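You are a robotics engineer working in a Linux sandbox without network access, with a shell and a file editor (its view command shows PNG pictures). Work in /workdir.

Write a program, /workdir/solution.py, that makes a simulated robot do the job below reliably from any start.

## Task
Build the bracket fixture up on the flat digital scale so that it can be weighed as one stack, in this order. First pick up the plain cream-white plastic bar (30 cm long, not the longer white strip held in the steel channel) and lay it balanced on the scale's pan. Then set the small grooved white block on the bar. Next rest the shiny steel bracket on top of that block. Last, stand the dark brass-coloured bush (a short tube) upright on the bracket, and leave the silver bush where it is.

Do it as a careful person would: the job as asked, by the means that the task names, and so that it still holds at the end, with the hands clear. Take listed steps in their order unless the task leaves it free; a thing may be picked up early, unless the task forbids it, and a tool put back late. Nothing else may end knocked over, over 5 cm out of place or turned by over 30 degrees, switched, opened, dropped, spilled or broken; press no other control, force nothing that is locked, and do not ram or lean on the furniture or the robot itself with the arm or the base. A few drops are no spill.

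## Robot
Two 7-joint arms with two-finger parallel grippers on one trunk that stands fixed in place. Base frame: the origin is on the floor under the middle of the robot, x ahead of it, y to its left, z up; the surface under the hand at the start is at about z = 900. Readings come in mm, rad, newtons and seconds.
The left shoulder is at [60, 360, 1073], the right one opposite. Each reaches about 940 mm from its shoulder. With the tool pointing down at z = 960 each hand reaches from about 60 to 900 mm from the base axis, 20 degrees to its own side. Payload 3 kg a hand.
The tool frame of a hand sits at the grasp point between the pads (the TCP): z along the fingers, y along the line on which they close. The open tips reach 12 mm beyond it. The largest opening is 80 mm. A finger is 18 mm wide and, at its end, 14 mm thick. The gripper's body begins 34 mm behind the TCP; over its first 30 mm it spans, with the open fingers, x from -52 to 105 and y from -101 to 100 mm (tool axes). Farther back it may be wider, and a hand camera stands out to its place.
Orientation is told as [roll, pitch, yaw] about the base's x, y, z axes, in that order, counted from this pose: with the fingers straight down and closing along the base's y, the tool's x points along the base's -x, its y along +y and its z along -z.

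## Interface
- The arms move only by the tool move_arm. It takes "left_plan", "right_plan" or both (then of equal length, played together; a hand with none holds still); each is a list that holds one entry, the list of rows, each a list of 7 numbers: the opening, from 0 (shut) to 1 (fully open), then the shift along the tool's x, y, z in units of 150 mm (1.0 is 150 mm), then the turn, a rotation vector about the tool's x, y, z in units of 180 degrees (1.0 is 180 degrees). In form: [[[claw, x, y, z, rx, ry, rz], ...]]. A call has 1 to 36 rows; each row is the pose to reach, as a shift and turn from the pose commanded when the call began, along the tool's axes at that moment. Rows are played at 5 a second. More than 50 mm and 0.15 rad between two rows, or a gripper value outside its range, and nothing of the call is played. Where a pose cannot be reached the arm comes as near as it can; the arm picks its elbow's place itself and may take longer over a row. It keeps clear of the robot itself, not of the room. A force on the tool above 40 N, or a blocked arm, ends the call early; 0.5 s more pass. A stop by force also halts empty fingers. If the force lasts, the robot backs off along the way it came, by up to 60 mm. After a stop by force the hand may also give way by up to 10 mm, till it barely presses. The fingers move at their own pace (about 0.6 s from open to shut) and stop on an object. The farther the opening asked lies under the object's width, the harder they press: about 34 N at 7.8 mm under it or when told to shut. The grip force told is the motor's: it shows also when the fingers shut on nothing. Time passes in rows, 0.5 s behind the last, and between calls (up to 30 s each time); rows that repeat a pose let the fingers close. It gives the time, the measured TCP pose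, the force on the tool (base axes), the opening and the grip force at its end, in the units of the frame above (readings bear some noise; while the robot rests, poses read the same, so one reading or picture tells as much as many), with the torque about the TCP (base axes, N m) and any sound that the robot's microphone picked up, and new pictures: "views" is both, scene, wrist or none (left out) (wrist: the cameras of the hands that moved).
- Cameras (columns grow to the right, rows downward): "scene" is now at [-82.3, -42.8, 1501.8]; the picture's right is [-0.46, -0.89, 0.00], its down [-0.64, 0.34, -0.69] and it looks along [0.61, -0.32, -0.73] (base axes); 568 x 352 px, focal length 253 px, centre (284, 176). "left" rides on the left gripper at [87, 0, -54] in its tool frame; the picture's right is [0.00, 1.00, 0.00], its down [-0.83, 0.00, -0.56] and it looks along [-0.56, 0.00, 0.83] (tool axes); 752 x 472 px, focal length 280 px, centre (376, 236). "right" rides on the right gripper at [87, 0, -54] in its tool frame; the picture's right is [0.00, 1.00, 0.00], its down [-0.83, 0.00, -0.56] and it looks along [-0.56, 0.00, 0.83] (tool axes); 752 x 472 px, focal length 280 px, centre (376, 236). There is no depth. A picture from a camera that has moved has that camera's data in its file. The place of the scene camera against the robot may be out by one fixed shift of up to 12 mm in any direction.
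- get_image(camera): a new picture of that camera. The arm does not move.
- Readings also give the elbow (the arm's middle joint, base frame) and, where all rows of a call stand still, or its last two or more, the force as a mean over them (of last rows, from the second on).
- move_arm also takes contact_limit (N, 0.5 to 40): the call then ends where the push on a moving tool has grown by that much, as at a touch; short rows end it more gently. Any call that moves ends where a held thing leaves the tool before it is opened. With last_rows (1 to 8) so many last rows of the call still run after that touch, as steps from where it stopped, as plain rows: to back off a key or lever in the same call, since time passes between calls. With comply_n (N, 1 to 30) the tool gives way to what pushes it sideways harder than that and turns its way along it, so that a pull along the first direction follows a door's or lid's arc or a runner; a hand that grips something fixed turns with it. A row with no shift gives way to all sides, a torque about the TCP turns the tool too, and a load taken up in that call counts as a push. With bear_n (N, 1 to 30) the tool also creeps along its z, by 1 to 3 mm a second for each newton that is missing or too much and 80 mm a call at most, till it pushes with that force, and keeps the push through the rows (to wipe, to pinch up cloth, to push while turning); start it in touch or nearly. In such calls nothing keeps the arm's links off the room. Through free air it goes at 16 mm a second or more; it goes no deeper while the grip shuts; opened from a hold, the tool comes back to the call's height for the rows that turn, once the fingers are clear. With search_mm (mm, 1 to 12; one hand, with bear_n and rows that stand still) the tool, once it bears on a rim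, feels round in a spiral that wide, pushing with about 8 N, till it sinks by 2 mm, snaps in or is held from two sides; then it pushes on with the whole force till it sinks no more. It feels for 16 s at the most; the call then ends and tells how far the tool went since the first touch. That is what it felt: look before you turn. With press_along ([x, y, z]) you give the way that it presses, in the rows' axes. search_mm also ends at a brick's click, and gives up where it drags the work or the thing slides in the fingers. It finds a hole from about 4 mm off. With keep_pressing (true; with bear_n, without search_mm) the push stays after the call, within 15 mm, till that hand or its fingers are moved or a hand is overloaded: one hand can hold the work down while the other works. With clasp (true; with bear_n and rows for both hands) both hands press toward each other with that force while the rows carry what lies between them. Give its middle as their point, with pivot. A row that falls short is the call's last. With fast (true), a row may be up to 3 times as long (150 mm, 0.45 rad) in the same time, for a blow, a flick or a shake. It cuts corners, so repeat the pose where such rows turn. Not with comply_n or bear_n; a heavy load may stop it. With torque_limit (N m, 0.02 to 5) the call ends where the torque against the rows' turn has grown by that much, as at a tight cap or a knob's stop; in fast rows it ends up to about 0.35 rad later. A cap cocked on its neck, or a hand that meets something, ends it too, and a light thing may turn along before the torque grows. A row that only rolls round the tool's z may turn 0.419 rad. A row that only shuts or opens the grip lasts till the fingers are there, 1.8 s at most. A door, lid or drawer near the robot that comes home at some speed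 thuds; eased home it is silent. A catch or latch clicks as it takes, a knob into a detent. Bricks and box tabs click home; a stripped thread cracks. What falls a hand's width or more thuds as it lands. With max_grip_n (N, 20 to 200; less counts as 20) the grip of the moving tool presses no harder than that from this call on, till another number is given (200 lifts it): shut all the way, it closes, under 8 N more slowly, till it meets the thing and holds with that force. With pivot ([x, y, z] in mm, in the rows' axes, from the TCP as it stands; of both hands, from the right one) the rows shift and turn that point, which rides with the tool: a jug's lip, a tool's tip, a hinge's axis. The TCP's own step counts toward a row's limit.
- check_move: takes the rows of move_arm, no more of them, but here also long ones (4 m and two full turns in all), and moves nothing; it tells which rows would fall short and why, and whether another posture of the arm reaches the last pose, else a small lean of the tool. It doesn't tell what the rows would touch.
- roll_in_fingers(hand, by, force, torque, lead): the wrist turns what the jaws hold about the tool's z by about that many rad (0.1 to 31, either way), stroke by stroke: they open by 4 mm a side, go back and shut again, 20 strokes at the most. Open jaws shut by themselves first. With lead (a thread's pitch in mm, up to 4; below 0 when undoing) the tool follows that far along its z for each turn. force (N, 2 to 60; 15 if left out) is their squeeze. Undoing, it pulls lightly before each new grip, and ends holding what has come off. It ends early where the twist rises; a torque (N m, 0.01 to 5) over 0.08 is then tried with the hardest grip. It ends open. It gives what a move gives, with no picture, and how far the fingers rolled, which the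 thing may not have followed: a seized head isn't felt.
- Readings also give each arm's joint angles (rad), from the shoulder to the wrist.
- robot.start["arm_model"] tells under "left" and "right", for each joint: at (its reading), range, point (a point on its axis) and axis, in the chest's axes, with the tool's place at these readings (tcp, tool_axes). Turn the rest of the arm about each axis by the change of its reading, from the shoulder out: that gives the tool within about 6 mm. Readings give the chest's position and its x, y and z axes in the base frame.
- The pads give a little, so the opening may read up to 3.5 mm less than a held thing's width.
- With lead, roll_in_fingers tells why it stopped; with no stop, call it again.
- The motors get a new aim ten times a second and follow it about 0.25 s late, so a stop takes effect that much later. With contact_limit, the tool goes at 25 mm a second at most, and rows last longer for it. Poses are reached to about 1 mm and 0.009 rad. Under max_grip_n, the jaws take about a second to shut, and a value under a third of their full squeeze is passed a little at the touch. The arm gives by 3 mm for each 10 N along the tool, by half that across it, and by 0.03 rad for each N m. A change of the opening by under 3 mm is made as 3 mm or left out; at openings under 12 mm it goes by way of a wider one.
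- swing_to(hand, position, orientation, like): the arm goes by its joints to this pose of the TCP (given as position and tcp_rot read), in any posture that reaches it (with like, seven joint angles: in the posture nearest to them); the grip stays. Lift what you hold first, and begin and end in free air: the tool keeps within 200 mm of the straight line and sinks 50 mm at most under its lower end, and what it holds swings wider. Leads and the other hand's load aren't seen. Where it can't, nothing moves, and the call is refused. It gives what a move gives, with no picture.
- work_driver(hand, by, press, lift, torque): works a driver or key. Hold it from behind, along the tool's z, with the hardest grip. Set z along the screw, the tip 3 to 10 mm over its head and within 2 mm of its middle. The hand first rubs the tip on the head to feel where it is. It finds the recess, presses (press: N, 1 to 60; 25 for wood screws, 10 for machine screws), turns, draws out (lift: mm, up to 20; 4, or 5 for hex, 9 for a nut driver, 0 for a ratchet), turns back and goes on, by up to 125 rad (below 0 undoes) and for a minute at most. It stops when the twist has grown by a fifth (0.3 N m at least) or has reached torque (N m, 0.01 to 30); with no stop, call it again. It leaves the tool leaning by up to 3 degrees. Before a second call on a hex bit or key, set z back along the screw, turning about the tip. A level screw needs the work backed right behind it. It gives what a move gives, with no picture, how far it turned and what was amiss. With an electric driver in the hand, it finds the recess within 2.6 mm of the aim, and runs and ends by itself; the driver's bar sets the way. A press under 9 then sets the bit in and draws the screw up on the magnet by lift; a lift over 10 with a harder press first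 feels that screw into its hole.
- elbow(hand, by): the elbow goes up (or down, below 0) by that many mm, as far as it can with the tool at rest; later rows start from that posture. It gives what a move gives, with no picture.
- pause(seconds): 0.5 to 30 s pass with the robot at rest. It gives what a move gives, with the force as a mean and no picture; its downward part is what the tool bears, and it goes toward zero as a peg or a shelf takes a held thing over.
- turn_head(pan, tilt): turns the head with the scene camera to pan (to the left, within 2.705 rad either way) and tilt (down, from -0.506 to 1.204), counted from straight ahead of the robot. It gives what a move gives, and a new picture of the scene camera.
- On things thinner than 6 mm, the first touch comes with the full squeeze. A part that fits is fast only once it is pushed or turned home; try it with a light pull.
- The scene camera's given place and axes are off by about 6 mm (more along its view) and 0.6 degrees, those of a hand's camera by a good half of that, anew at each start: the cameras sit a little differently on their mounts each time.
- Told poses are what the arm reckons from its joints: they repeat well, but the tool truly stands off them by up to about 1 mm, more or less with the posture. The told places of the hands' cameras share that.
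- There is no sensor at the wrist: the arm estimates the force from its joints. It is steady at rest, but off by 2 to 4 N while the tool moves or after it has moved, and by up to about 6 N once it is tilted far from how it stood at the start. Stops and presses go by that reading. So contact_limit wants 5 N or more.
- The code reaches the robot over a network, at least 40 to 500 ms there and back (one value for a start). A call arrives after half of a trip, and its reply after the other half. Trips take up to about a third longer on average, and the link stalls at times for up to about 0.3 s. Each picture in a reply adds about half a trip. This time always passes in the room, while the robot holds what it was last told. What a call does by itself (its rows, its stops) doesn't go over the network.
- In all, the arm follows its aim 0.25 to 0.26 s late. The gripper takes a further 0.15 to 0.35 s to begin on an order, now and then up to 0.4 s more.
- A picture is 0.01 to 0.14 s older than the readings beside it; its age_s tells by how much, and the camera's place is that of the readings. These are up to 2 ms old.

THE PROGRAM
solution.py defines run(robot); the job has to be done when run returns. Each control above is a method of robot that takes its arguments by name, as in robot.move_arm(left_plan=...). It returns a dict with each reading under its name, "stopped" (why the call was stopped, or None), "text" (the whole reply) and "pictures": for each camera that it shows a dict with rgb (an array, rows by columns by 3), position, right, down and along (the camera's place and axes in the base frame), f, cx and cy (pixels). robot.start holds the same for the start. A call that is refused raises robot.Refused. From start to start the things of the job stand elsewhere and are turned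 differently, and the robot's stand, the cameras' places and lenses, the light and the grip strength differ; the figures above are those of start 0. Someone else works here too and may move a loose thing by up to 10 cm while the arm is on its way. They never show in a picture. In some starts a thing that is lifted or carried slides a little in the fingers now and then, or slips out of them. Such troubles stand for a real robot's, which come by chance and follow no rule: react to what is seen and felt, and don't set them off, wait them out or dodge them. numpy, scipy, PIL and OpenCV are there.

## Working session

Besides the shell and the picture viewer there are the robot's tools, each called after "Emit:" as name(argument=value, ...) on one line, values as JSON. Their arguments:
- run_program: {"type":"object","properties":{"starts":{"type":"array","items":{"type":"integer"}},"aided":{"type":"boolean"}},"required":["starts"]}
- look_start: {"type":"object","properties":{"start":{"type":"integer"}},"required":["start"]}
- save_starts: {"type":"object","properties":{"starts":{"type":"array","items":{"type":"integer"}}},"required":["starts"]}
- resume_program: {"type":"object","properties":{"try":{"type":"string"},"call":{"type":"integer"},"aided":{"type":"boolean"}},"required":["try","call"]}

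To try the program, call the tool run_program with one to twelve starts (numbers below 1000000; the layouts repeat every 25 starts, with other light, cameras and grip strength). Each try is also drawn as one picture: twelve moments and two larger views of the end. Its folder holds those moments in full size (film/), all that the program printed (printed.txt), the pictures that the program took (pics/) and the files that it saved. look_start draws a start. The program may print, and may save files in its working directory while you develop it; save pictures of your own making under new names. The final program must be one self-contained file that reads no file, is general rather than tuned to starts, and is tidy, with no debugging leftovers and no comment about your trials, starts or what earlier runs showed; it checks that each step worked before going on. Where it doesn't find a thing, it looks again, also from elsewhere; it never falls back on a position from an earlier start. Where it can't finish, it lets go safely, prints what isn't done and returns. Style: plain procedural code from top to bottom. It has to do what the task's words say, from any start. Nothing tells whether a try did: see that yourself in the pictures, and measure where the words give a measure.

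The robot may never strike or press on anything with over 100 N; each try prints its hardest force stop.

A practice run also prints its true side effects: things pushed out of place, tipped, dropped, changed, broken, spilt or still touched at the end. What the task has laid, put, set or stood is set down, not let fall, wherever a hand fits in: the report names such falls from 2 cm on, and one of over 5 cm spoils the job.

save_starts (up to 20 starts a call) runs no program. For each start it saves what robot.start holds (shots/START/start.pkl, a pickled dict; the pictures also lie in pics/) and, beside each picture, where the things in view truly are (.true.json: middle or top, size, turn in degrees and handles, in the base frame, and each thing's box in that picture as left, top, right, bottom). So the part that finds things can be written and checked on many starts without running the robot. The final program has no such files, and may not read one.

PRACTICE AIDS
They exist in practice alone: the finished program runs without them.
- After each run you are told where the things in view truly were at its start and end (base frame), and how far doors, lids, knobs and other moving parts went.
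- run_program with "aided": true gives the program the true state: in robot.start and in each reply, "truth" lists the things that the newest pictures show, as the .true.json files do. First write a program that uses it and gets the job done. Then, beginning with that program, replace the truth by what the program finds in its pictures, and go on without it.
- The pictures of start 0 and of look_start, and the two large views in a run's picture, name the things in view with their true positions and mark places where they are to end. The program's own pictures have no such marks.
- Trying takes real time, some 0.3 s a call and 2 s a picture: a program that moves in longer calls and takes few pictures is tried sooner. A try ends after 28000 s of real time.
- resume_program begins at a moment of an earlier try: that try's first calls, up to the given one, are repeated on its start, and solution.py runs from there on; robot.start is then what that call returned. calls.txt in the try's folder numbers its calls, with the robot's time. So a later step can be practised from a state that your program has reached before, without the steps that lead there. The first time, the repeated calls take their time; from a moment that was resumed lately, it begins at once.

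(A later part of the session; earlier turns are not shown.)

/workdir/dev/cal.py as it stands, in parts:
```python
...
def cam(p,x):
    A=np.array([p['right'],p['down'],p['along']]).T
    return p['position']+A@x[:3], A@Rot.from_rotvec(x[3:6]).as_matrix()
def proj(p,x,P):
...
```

View /tmp/m0.png

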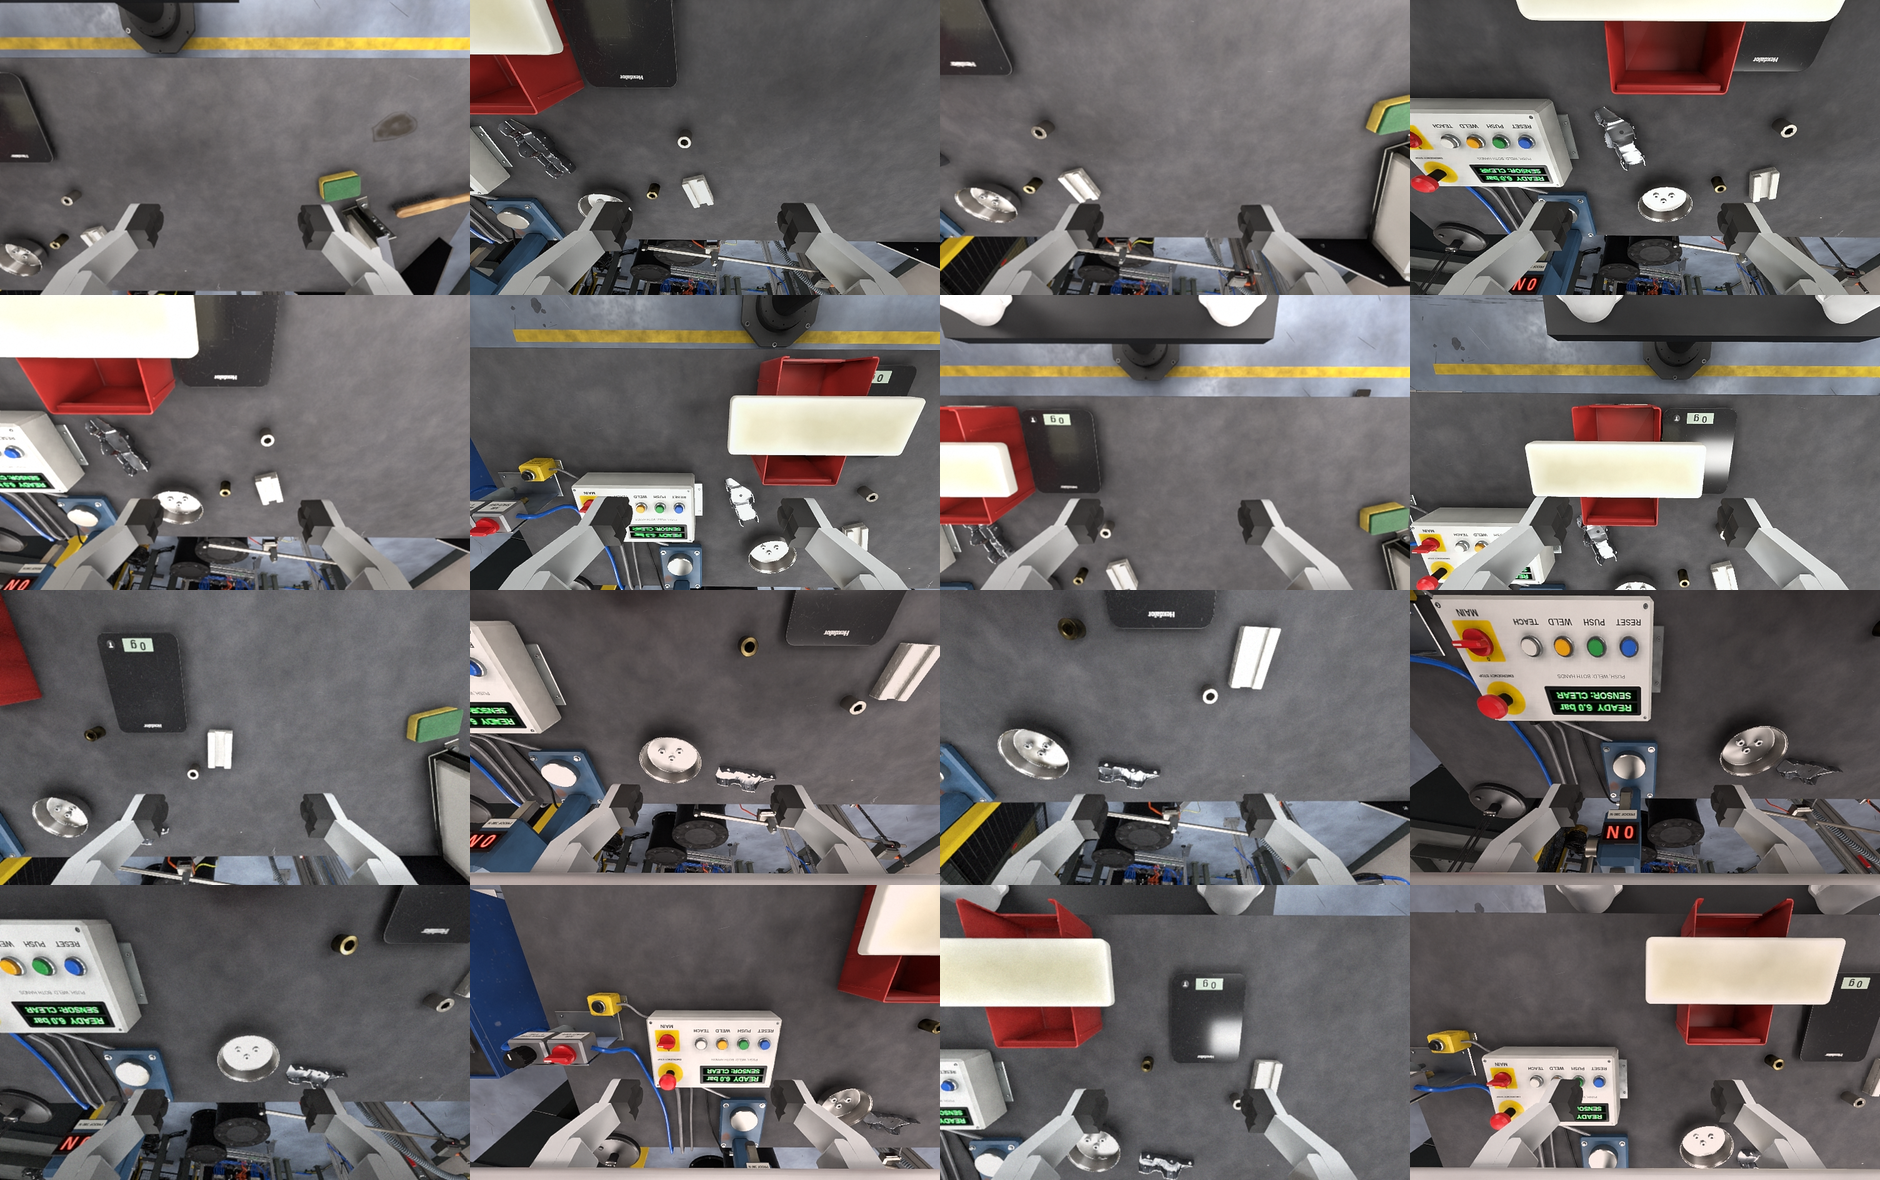

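```bash
cd /workdir && cat > dev/p1.py <<'E'
"""Stack the bar, the grooved block, the bracket and the brass bush on the scale.

Lengths are in mm and angles in rad. A pose is a 4 x 4 matrix in the base frame.
A thing's own frame has its origin in the middle of its underside and x along its length.
"""
import cv2
import numpy as np
from scipy import ndimage
from scipy.spatial.transform import Rotation

HANDS = ("left", "right")
BENCH = 900.0
UP = np.array([0.0, 0.0, 1.0])
RANDOM = np.random.default_rng(0)


# ---------------------------------------------------------------- geometry

def frame(position=(0, 0, 0), yaw=0.0, pitch=0.0, roll=0.0):
    pose = np.eye(4)
    pose[:3, :3] = Rotation.from_euler("ZXY", [yaw, roll, pitch]).as_matrix()
    pose[:3, 3] = position
    return pose


def apply(pose, points):
    """Points (n, 3) moved by a pose or by a stack of poses."""
    return np.asarray(points, float) @ np.swapaxes(pose[..., :3, :3], -1, -2) + pose[..., None, :3, 3]


def inverse(pose):
    return np.linalg.inv(pose)


def wrap(angle):
    return (angle + np.pi) % (2 * np.pi) - np.pi


def heading(pose):
    return np.arctan2(-pose[0, 1], pose[1, 1])


def tilt(pose):
    return np.arccos(np.clip(pose[2, 2], -1, 1))


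def unit(vectors):
    return vectors / (np.linalg.norm(vectors, axis=-1, keepdims=True) + 1e-9)


def grid(xs, ys, zs):
    return np.stack(np.meshgrid(xs, ys, zs, indexing="ij"), -1).reshape(-1, 3).astype(float)


def rectangle(x0, x1, y0, y1, z):
    return [(x0, y0, z), (x1, y0, z), (x1, y1, z), (x0, y1, z), (x0, y0, z)]


def sides(half_x, half_y, corner, z):
    """The four straight sides of a rectangle with round corners."""
    a, b = half_x - corner, half_y - corner
    return [[(-a, s * half_y, z), (a, s * half_y, z)] for s in (-1, 1)] + \
           [[(s * half_x, -b, z), (s * half_x, b, z)] for s in (-1, 1)]


def circle(x, y, z, radius, count=20):
    turn = np.linspace(0, 2 * np.pi, count + 1)
    return np.stack([x + radius * np.cos(turn), y + radius * np.sin(turn), np.full(count + 1, z)], 1)


# ---------------------------------------------------------------- what the things look like

def shape(size, lines, spacing, cue=None, inside=(), outside=(), period=2 * np.pi):
    """A thing's box, points along its edges, and points where its colour should and shouldn't show."""
    points, tangents = [], []
    for line in lines:
        line = np.array(line, float)
        run = np.r_[0, np.cumsum(np.linalg.norm(np.diff(line, axis=0), axis=1))]
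        count = max(1, round(run[-1] / spacing))
        at = (np.arange(count) + 0.5) * run[-1] / count
        points.append(np.stack([np.interp(at, run, line[:, k]) for k in range(3)], 1))
        tangents.append(unit(np.diff(line, axis=0))[np.searchsorted(run, at) - 1])
    marks = np.array(list(inside) + list(outside), float).reshape(-1, 3)
    weights = np.array([1 / len(inside) for _ in inside] + [-1 / len(outside) for _ in outside])
    return {"size": np.array(size, float), "points": np.vstack(points), "tangents": np.vstack(tangents),
            "cue": cue, "marks": marks, "weights": weights, "period": period}


FINGER_EDGES = [[(10.5, 64.75, -29), (10.5, 64.78, -23.64), (9, 55.29, -6.61)],
                [(9, 53.9, -6.61), (9, 53.68, 8.78), (9, 40, 8.79)],
                [(9, 48.62, 8.38), (9, 48.73, -6.38)],
                [(9, 47.67, -6.53), (-9, 47.54, -6.69), (-10, 55.82, -21.72)]]
FINGERS = shape((18, 130, 46), [np.array(line) * (1, s, 1) for line in FINGER_EDGES for s in (-1, 1)], 2.5)

BRACKET_EDGES = [
    [(-79, 23, 25), (-71, 27.5, 26), (-49, 27.5, 27), (-45, 25, 24), (-40, 27.7, 18), (-18, 27.7, 18),
     (-12, 25, 18), (-8, 28, 19), (0, 32.7, 30), (9, 32.7, 33.5), (19, 32.7, 30), (27, 32.7, 23),
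     (30, 32.5, 21), (36, 27, 21), (47, 23.5, 20.5), (55, 25.5, 21), (60, 29.5, 23), (77, 29.7, 23)],
    [(-78, -23.5, 25), (-68, -26.5, 25.5), (-52, -26.5, 26), (-47, -24.5, 26), (-42, -26, 23),
     (-34, -21.5, 18), (-26, -18.5, 18.5), (-20, -19.5, 19), (-13, -18.5, 19), (-6, -22.5, 20),
     (1, -31, 27), (6, -29.5, 27), (12, -31.5, 27), (30, -31.5, 27), (35, -29.5, 27), (40, -31, 26)],
    [(40, -29, 2), (49, -12, 2), (83, 11, 2), (83, 25, 2)],
    [(-83.5, 19, 1), (-83.5, -16, 1), (-75, -22, 2), (-60, -24, 2), (-45, -22, 2), (-25, -15, 2),
     (-14, -15, 2), (0, -27, 2), (38, -28.5, 2)],
    circle(15, 0, 1.5, 5)]
BUSH_ARCH = [(14.5 * np.cos(a), 15 + 14.5 * np.sin(a)) for a in np.linspace(0, np.pi, 9)]

SHAPES = {
    "bar": shape((300, 99, 22), sides(149, 48.5, 8, 21), 10, "white",
                 grid(np.linspace(-140, 140, 8), (-40, 0, 40), [22]),
                 [*grid(np.linspace(-140, 140, 8), (-70, 70), [22]), *grid((-172, 172), (-35, 0, 35), [22])],
                 np.pi),
    "bin": shape((240, 152, 125), [[(-75, s * 73, 125), (115, s * 73, 125)] for s in (-1, 1)]
                 + [[(116, -70, 125), (116, 70, 125)]], 10, "red",
                 grid((-70, 60, 85, 105), (-60, 0, 60), [125]),
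                 [*grid([140], (-50, 0, 50), [125]), *grid((-70, 60, 100), (-100, 100), [125])]),
    "scale": shape((220, 170, 18), sides(110, 85, 18, 18) + 3 * [rectangle(-100, -74, -31, 31, 18)], 10, "white",
                   grid((-96, -78), (-26, -18, 18, 26), [18]),
                   [*grid((-105, -66), (-25, 0, 25), [18]), *grid([-87], (-40, 40, 65), [18])]),
    "block": shape((100, 60, 26), [rectangle(-49.7, 49.7, s * 12.3, s * 29.7, 25.5) for s in (-1, 1)], 5, "white",
                   grid((-42, -14, 14, 42), (-21, 21), [26]),
                   [*grid((-40, 0, 40), (-48, 48), [26]), *grid((-68, 68), (-20, 20), [26])], np.pi),
    "bracket": shape((167, 66, 34), BRACKET_EDGES, 4),
    "bush": shape((30, 30, 35), [circle(0, 0, 34.5, 14.7), circle(0, 0, 34.5, 8.2)], 3.5, "brass",
                  circle(0, 0, 35, 11.5, 12)[1:], circle(0, 0, 17, 30, 12)[1:], 0.0),
    "lying bush": shape((35, 30, 30), [[(x, y, z) for y, z in BUSH_ARCH] for x in (-17.2, 17.2)]
                        + [[(-16, y, 15), (16, y, 15)] for y in (-15, 15)], 3.5, "brass",
                        [(x, y, z) for x in (-13, 0, 13) for y, z in BUSH_ARCH[2:7]],
                        circle(0, 0, 15, 32, 12)[1:], np.pi),
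}


# ---------------------------------------------------------------- pictures

def edge_field(grey):
    """Edge strength (0 to 1) times the cosine and sine of twice the edge normal's angle."""
    gx, gy = (cv2.Sobel(grey, cv2.CV_32F, dx, 1 - dx, scale=1 / 8) for dx in (1, 0))
    square = gx * gx + gy * gy
    gain = 1 / (square + 0.025 ** 2)
    return np.dstack([(gx * gx - gy * gy) * gain, 2 * gx * gy * gain])


def ramp(values, low, high):
    return np.clip((values - low) / (high - low), 0, 1)


def make_view(picture, tool, opening, lens):
    """A hand camera's picture with its corrected pose, its edges and its colour cues."""
    camera = np.eye(4)
    camera[:3] = np.column_stack([picture[key] for key in ("right", "down", "along", "position")])
    camera[:3, 3] += tool[:3, :3] @ lens["shift"]
    rgb = cv2.GaussianBlur(picture["rgb"].astype(np.float32), (0, 0), 0.7) / lens["bench"].astype(np.float32)
    light = rgb.mean(2)
    red, green, blue = np.moveaxis(cv2.GaussianBlur(rgb, (0, 0), 0.8) / (light[..., None] + 0.15), 2, 0)
    view = {"camera": camera, "tool": tool, "f": picture["f"], "centre": np.array([picture["cx"], picture["cy"]]) - 0.5,
            "rgb": rgb, "grey": np.sqrt(light),
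            "white": ramp(light, 1.35, 1.8) * ramp(np.abs(red - blue), 0.5, 0.3),
            "red": ramp(red - green, 0.3, 0.6) * ramp(green - blue, 0.4, 0.2),
            "brass": ramp(np.minimum(red, green) - blue, 0.06, 0.22) * ramp(np.abs(red - green), 0.4, 0.25)}
    edges = edge_field(view["grey"])
    view["edges"] = [cv2.GaussianBlur(edges, (0, 0), blur) * gain for blur, gain in ((3.5, 2.0), (1.2, 1.0))]
    view["free"] = np.ones(light.shape, np.float32)
    view["free"][-14:] = 0
    for side in (-1, 1):
        y = opening / 2
        for part in (grid((-10, 10), (y - 3, y + 15), (-8, 10)),
                     np.vstack([grid((-10, 10), (y + 6, y + 16), [-6]), grid((-11, 12), (y + 4, y + 27), (-22, -36))])):
            paint_hull(view["free"], project(view, apply(tool, part * (1, side, 1))), 0)
    return view


def project(view, points):
    local = (points - view["camera"][:3, 3]) @ view["camera"][:3, :3]
    pixels = view["centre"] + view["f"] * local[..., :2] / np.maximum(local[..., 2:], 1.0)
    return np.clip(pixels, -5000, 5000).astype(np.float32)


def paint_hull(image, pixels, value):
    cv2.fillConvexPoly(image, cv2.convexHull(np.round(pixels).astype(np.int32)), value)


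def sample(image, pixels):
    return cv2.remap(image, pixels, None, cv2.INTER_LINEAR, borderMode=cv2.BORDER_CONSTANT)


def match(views, form, poses, sharp=True):
    """How well a shape shows at each of some poses: by its edges, and by its colour."""
    edge, edge_seen = np.zeros(len(poses)), np.full(len(poses), 0.3)
    colour, colour_seen = np.zeros(len(poses)), np.full(len(poses), 0.3)
    points, ahead, marks = (apply(poses, p) for p in (form["points"], form["points"] + form["tangents"], form["marks"]))
    for view in views:
        pixels = project(view, points)
        dx, dy = np.moveaxis(unit(project(view, ahead) - pixels), 2, 0)
        field, free = sample(view["edges"][sharp], pixels), sample(view["free"], pixels)
        edge += np.mean(free * (field[..., 0] * (dy * dy - dx * dx) - field[..., 1] * 2 * dx * dy), 1)
        edge_seen += free.mean(1)
        if form["cue"]:
            pixels = project(view, marks)
            free = sample(view["free"], pixels)
            colour += (free * (sample(view[form["cue"]], pixels) - 0.5)) @ form["weights"]
            colour_seen += free @ np.abs(form["weights"]) / 2
    return edge / edge_seen, colour / colour_seen


def refine(views, form, pose, spread, axes=np.eye(3), colour_share=0.4):
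    """The best pose near a guess. spread: how far it may be shifted along and turned about the axes."""
    pivot = np.array([0, 0, form["size"][2] / 2])
    for step, scale in enumerate(np.geomspace(1, 0.02, 16)):
        change = RANDOM.normal(size=(160, 6)) * spread * scale
        change[0] = 0
        poses = np.tile(pose, (len(change), 1, 1))
        poses[:, :3, :3] = Rotation.from_rotvec(change[:, 3:] @ axes.T).as_matrix() @ pose[:3, :3]
        poses[:, :3, 3] += change[:, :3] @ axes.T + pose[:3, :3] @ pivot - poses[:, :3, :3] @ pivot
        edge, colour = match(views, form, poses, sharp=step >= 4)
        best = np.argmax(edge + colour_share * colour)
        pose = poses[best]
    return pose, edge[best], colour[best]


def from_above(views, key, xs, ys, z):
    """Each view's layer `key` laid on the level plane at z, and where the view covers that plane."""
    plane = grid(xs, ys, [z]).reshape(len(xs), len(ys), 3)
    for view in views:
        pixels = project(view, plane)
        yield sample(view[key], pixels), cv2.erode(sample(view["free"], pixels), np.ones((3, 3)))


def search(views, form, area, level, count=3):
    """The likeliest places of a shape that stands at height `level` within area (x0, x1, y0, y1)."""
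    cell = 3.0 if form["size"][0] > 50 else 2.0
    everything = np.vstack([form["points"], form["marks"]])
    reach = int(np.linalg.norm(everything[:, :2], axis=1).max() / cell) + 2
    xs, ys = (np.arange(low - reach * cell, high + reach * cell, cell) for low, high in (area[:2], area[2:]))
    heights = np.round(everything[:, 2] / 7)
    layers = {}
    for key in np.unique(heights):
        z = level + everything[heights == key, 2].mean()
        total, seen = np.zeros((len(xs), len(ys), 3), np.float32), 0.5
        for grey, free in from_above(views, "grey", xs, ys, z):
            total[..., :2] += edge_field(grey * 0.7) * free[..., None]
            seen = seen + free
        if form["cue"]:
            total[..., 2] = sum((cue - 0.5) * free for cue, free in from_above(views, form["cue"], xs, ys, z))
        layers[key] = cv2.GaussianBlur(total / seen[..., None], (0, 0), 0.8)
    yaws = np.linspace(0, form["period"], max(1, int(form["period"] * reach / 2.2)), endpoint=False)
    scores = []
    for yaw in yaws:
        turn = frame(yaw=yaw)
        dx, dy = unit(apply(turn, form["tangents"])[:, :2]).T
        weights = np.zeros((len(everything), 3))
        weights[:len(dx), :2] = np.stack([dx * dx - dy * dy, -2 * dx * dy], 1) / len(dx)
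        weights[len(dx):, 2] = 0.4 * form["weights"]
        cells = np.round(apply(turn, everything)[:, :2] / cell).astype(int) + reach
        score = 0
        for key, layer in layers.items():
            stamp = np.zeros((2 * reach + 1, 2 * reach + 1, 3), np.float32)
            np.add.at(stamp, tuple(cells[heights == key].T), weights[heights == key])
            score = score + cv2.matchTemplate(layer, stamp, cv2.TM_CCORR)
        scores.append(score)
    scores = np.array(scores)
    peaks = np.argwhere(scores == ndimage.maximum_filter(scores, (max(1, len(yaws) // 4), 11, 11), mode="wrap"))
    peaks = peaks[np.argsort(-scores[tuple(peaks.T)])[:count]]
    return [frame((xs[i + reach], ys[j + reach], level), yaws[k]) for k, i, j in peaks]


def calibrate(shots):
    """A hand camera's bench colour, and its shift on its mount, from where its open fingers show."""
    lens = {"shift": np.zeros(3), "bench": np.full(3, 90.0)}
    views = [make_view(picture, tool, 80, lens) for picture, tool in shots]
    colours = np.vstack([colour[free > 0.5] for colour, free in
                         from_above(views, "rgb", np.arange(400, 850, 10), np.arange(-300, 600, 10), BENCH)])
    lens["bench"] = lens["bench"] * np.median(colours, 0)
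    for view in views:
        view["camera"] = inverse(view["tool"]) @ view["camera"]
        view["free"][:] = 1
    guesses = np.array([frame(shift) for shift in grid(*[np.arange(-9, 9.1, 1.5)] * 3)])
    guess = guesses[np.argmax(match(views, FINGERS, guesses, sharp=False)[0])]
    lens["shift"] = -refine(views, FINGERS, guess, [1.5, 1.5, 1.5, 0, 0, 0])[0][:3, 3]
    return lens
E
cat > dev/t1.py <<'E'
import pickle,glob,time,sys
exec(open('dev/p1.py').read())
TN={'bar':'white bar','bin':'parts bin','scale':'parts scale','block':'white nest block','bracket':'steel bracket','bush':'brass bush'}
def T4(t): M=np.eye(4); M[:3,3]=t[0]; M[:3,:3]=t[1]; return M
def load(f):
    o,T=pickle.load(open(f,'rb'))
    L={h:calibrate([(v['pic'],T4(v['tool'])) for v in o if v['hand']==h]) for h in HANDS}
    return [make_view(v['pic'],T4(v['tool']),80,L[v['hand']]) for v in o],T,L
if __name__=='__main__':
  for f in sorted(glob.glob('runs/008_start*/survey.pkl')):
    t0=time.time(); V,T,L=load(f); s=f.split('/')[1][9:]+f" {np.round(L['left']['shift'])}{np.round(L['right']['shift'])}"
    for n,tn in TN.items():
        F=SHAPES[n]; lev=1025 if n=='bar' else BENCH
        R=[refine(V,F,p,[3,3,0,0,0,.04]) for p in search(V,F,(250,980,-560,620),lev,4)]
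        R.sort(key=lambda r:-(r[1]+.4*r[2])); p,e,c=R[0]
        d=p[:2,3]-T[tn]['centre'][:2]; oth=[r for r in R if np.linalg.norm(r[0][:2,3]-p[:2,3])>15 or abs(wrap(heading(r[0])-heading(p)))>2 and F['period']>4]
        dy=np.degrees(heading(p))-T[tn]['yaw']-(90 if n in('bin','scale') else 0); per=np.degrees(F['period']) or 1e-3
        s+=f"|{n[:3]} {d[0]:.1f},{d[1]:.1f},{(dy+per/2)%per-per/2:.0f} {e:.2f} {c:.2f}"+(f" ({oth[0][1]:.2f} {oth[0][2]:.2f})" if oth else '')
    print(s,round(time.time()-t0))
E
python3 dev/t1.py
```

```text
0 [1. 3. 1.][-6.  1.  6.]|bar 1.8,3.0,-0 0.62 0.92 (0.17 0.43)|bin -0.7,2.5,0 0.39 0.80 (0.40 0.66)|sca 2.5,1.2,-1 0.36 0.76 (0.31 0.76)|blo 2.7,2.5,1 0.47 0.96 (0.27 0.26)|bra 1.3,2.8,-0 0.35 0.00 (0.22 0.00)|bus 0.3,0.9,-0 0.50 0.60 (0.62 0.03) 31
1 [-1.  2. -3.][-5.  2.  1.]|bar 1.2,0.7,0 0.63 0.90 (0.32 0.49)|bin -0.4,0.5,-0 0.42 0.81 (0.34 0.63)|sca -0.5,-0.4,0 0.47 0.90 (0.30 0.92)|blo 0.2,-1.2,-0 0.44 0.95 (0.24 0.29)|bra 1.2,0.9,1 0.30 0.00 (0.20 0.00)|bus -0.5,0.1,0 0.44 0.87 (0.68 0.03) 32
11 [ 4. -3. -7.][-5. -0.  2.]|bar 1.9,1.3,0 0.57 0.83 (0.37 0.61)|bin 0.6,1.2,0 0.41 0.78 (0.28 0.61)|sca 1.1,1.8,-0 0.43 0.84 (0.35 0.91)|blo 1.9,3.1,0 0.52 0.96 (0.33 0.25)|bra 2.4,0.9,-0 0.30 0.00 (0.26 0.00)|bus 1.5,2.7,0 0.51 0.65 (0.64 0.06) 34
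14 [ 2. -0. -0.][ 1. -1. -5.]|bar 2.6,0.4,-0 0.68 0.87 (0.22 0.32)|bin 2.2,-1.0,0 0.33 0.76 (0.28 0.40)|sca 3.2,-2.3,-1 0.52 0.93 (0.18 0.58)|blo 2.5,-1.4,0 0.47 0.94 (0.41 0.09)|bra 3.9,-0.7,-0 0.37 0.00 (0.29 0.00)|bus 1.7,-1.0,-0 0.42 0.89 (0.62 0.05) 33
15 [-0. -0. -2.][  2.   2. -10.]|bar 0.6,-0.7,-0 0.64 0.90 (0.12 0.36)|bin -174.5,-1.5,0 0.44 0.76 (0.38 0.77)|sca 0.8,-1.9,-0 0.46 0.92 (0.34 0.92)|blo 0.7,-1.5,0 0.44 0.90 (0.29 0.27)|bra -0.8,-2.2,0 0.36 0.00 (0.25 0.00)|bus -98.6,-107.6,0 0.59 0.04 (0.38 0.54) 32
19 [-0.  2. -6.][-4. -2.  3.]|bar 1.4,1.4,0 0.68 0.91 (0.25 0.07)|bin -0.9,0.4,0 0.37 0.76 (0.37 0.73)|sca -0.2,1.0,-0 0.52 0.93 (0.42 0.91)|blo -0.8,1.4,0 0.54 0.96 (0.34 0.35)|bra -1.5,2.2,-1 0.38 0.00 (0.26 0.00)|bus 0.2,1.6,0 0.48 0.83 (0.68 0.03) 31
20 [-2. -2. -0.][-10.   0.   9.]|bar 0.2,-0.5,0 0.72 0.88 (0.33 0.05)|bin 1.8,-1.2,0 0.40 0.80 (0.29 0.67)|sca 0.8,-0.6,-0 0.51 0.91 (0.39 0.91)|blo 2.4,-1.1,-0 0.57 0.94 (0.34 0.29)|bra -0.6,-1.0,0 0.40 0.00 (0.23 0.00)|bus -158.6,-14.0,-0 0.65 0.03 (0.38 0.53) 33
21 [-5.  0.  1.][-4. -4.  3.]|bar -0.2,0.7,0 0.63 0.82 (0.19 0.33)|bin -0.0,0.1,-0 0.41 0.79 (0.31 0.64)|sca -0.9,-0.0,-0 0.54 0.91 (0.36 0.91)|blo -2.5,-1.8,-1 0.46 0.96 (0.31 0.24)|bra -1.6,-0.0,1 0.36 0.00 (0.20 0.00)|bus -1.5,-0.2,0 0.41 0.77 (0.66 0.04) 33
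24 [ 4. -3.  2.][-1. -2. -1.]|bar -0.6,0.2,0 0.54 0.89 (0.31 0.34)|bin 0.9,1.1,-0 0.39 0.76 (0.29 0.58)|sca 0.8,0.8,-0 0.43 0.77 (0.29 0.74)|blo 0.3,0.0,1 0.37 0.93 (0.37 0.23)|bra 1.1,0.5,-0 0.34 0.00 (0.19 0.00)|bus -0.9,1.1,-0 0.44 0.57 (0.61 0.01) 33
5 [-4.  1. -4.][-5.  0.  4.]|bar 2.1,0.4,0 0.66 0.83 (0.22 0.21)|bin 4.1,-0.4,0 0.40 0.83 (0.31 0.65)|sca 3.3,1.2,-0 0.52 0.92 (0.39 0.92)|blo 1.0,2.8,-0 0.48 0.94 (0.31 0.24)|bra -389.4,353.9,17 0.20 0.00 (0.20 0.00)|bus 3.5,1.9,0 0.40 0.69 (0.67 0.02) 28
7 [ 2.  3. -7.][ 1. -2. -3.]|bar 3.0,0.1,0 0.67 0.91 (0.23 0.38)|bin 1.3,0.5,0 0.43 0.76 (0.24 0.69)|sca 3.0,0.5,-0 0.45 0.92 (0.35 0.92)|blo 2.7,1.8,0 0.58 0.96 (0.34 0.40)|bra 4.1,1.0,-0 0.33 0.00 (0.24 0.00)|bus 1.6,1.5,0 0.51 0.87 (0.68 0.01) 33
9 [ 3. -2. -3.][-2. -2. -2.]|bar -1.4,1.2,0 0.64 0.84 (0.18 0.40)|bin -1.1,0.6,-0 0.42 0.81 (0.30 0.65)|sca -0.5,1.2,-0 0.53 0.88 (0.37 0.89)|blo -1.2,0.5,0 0.52 0.96 (0.35 0.19)|bra -5.6,2.3,1 0.40 0.00 (0.20 0.00)|bus -2.0,1.7,-0 0.45 0.77 (0.67 0.02) 34
```

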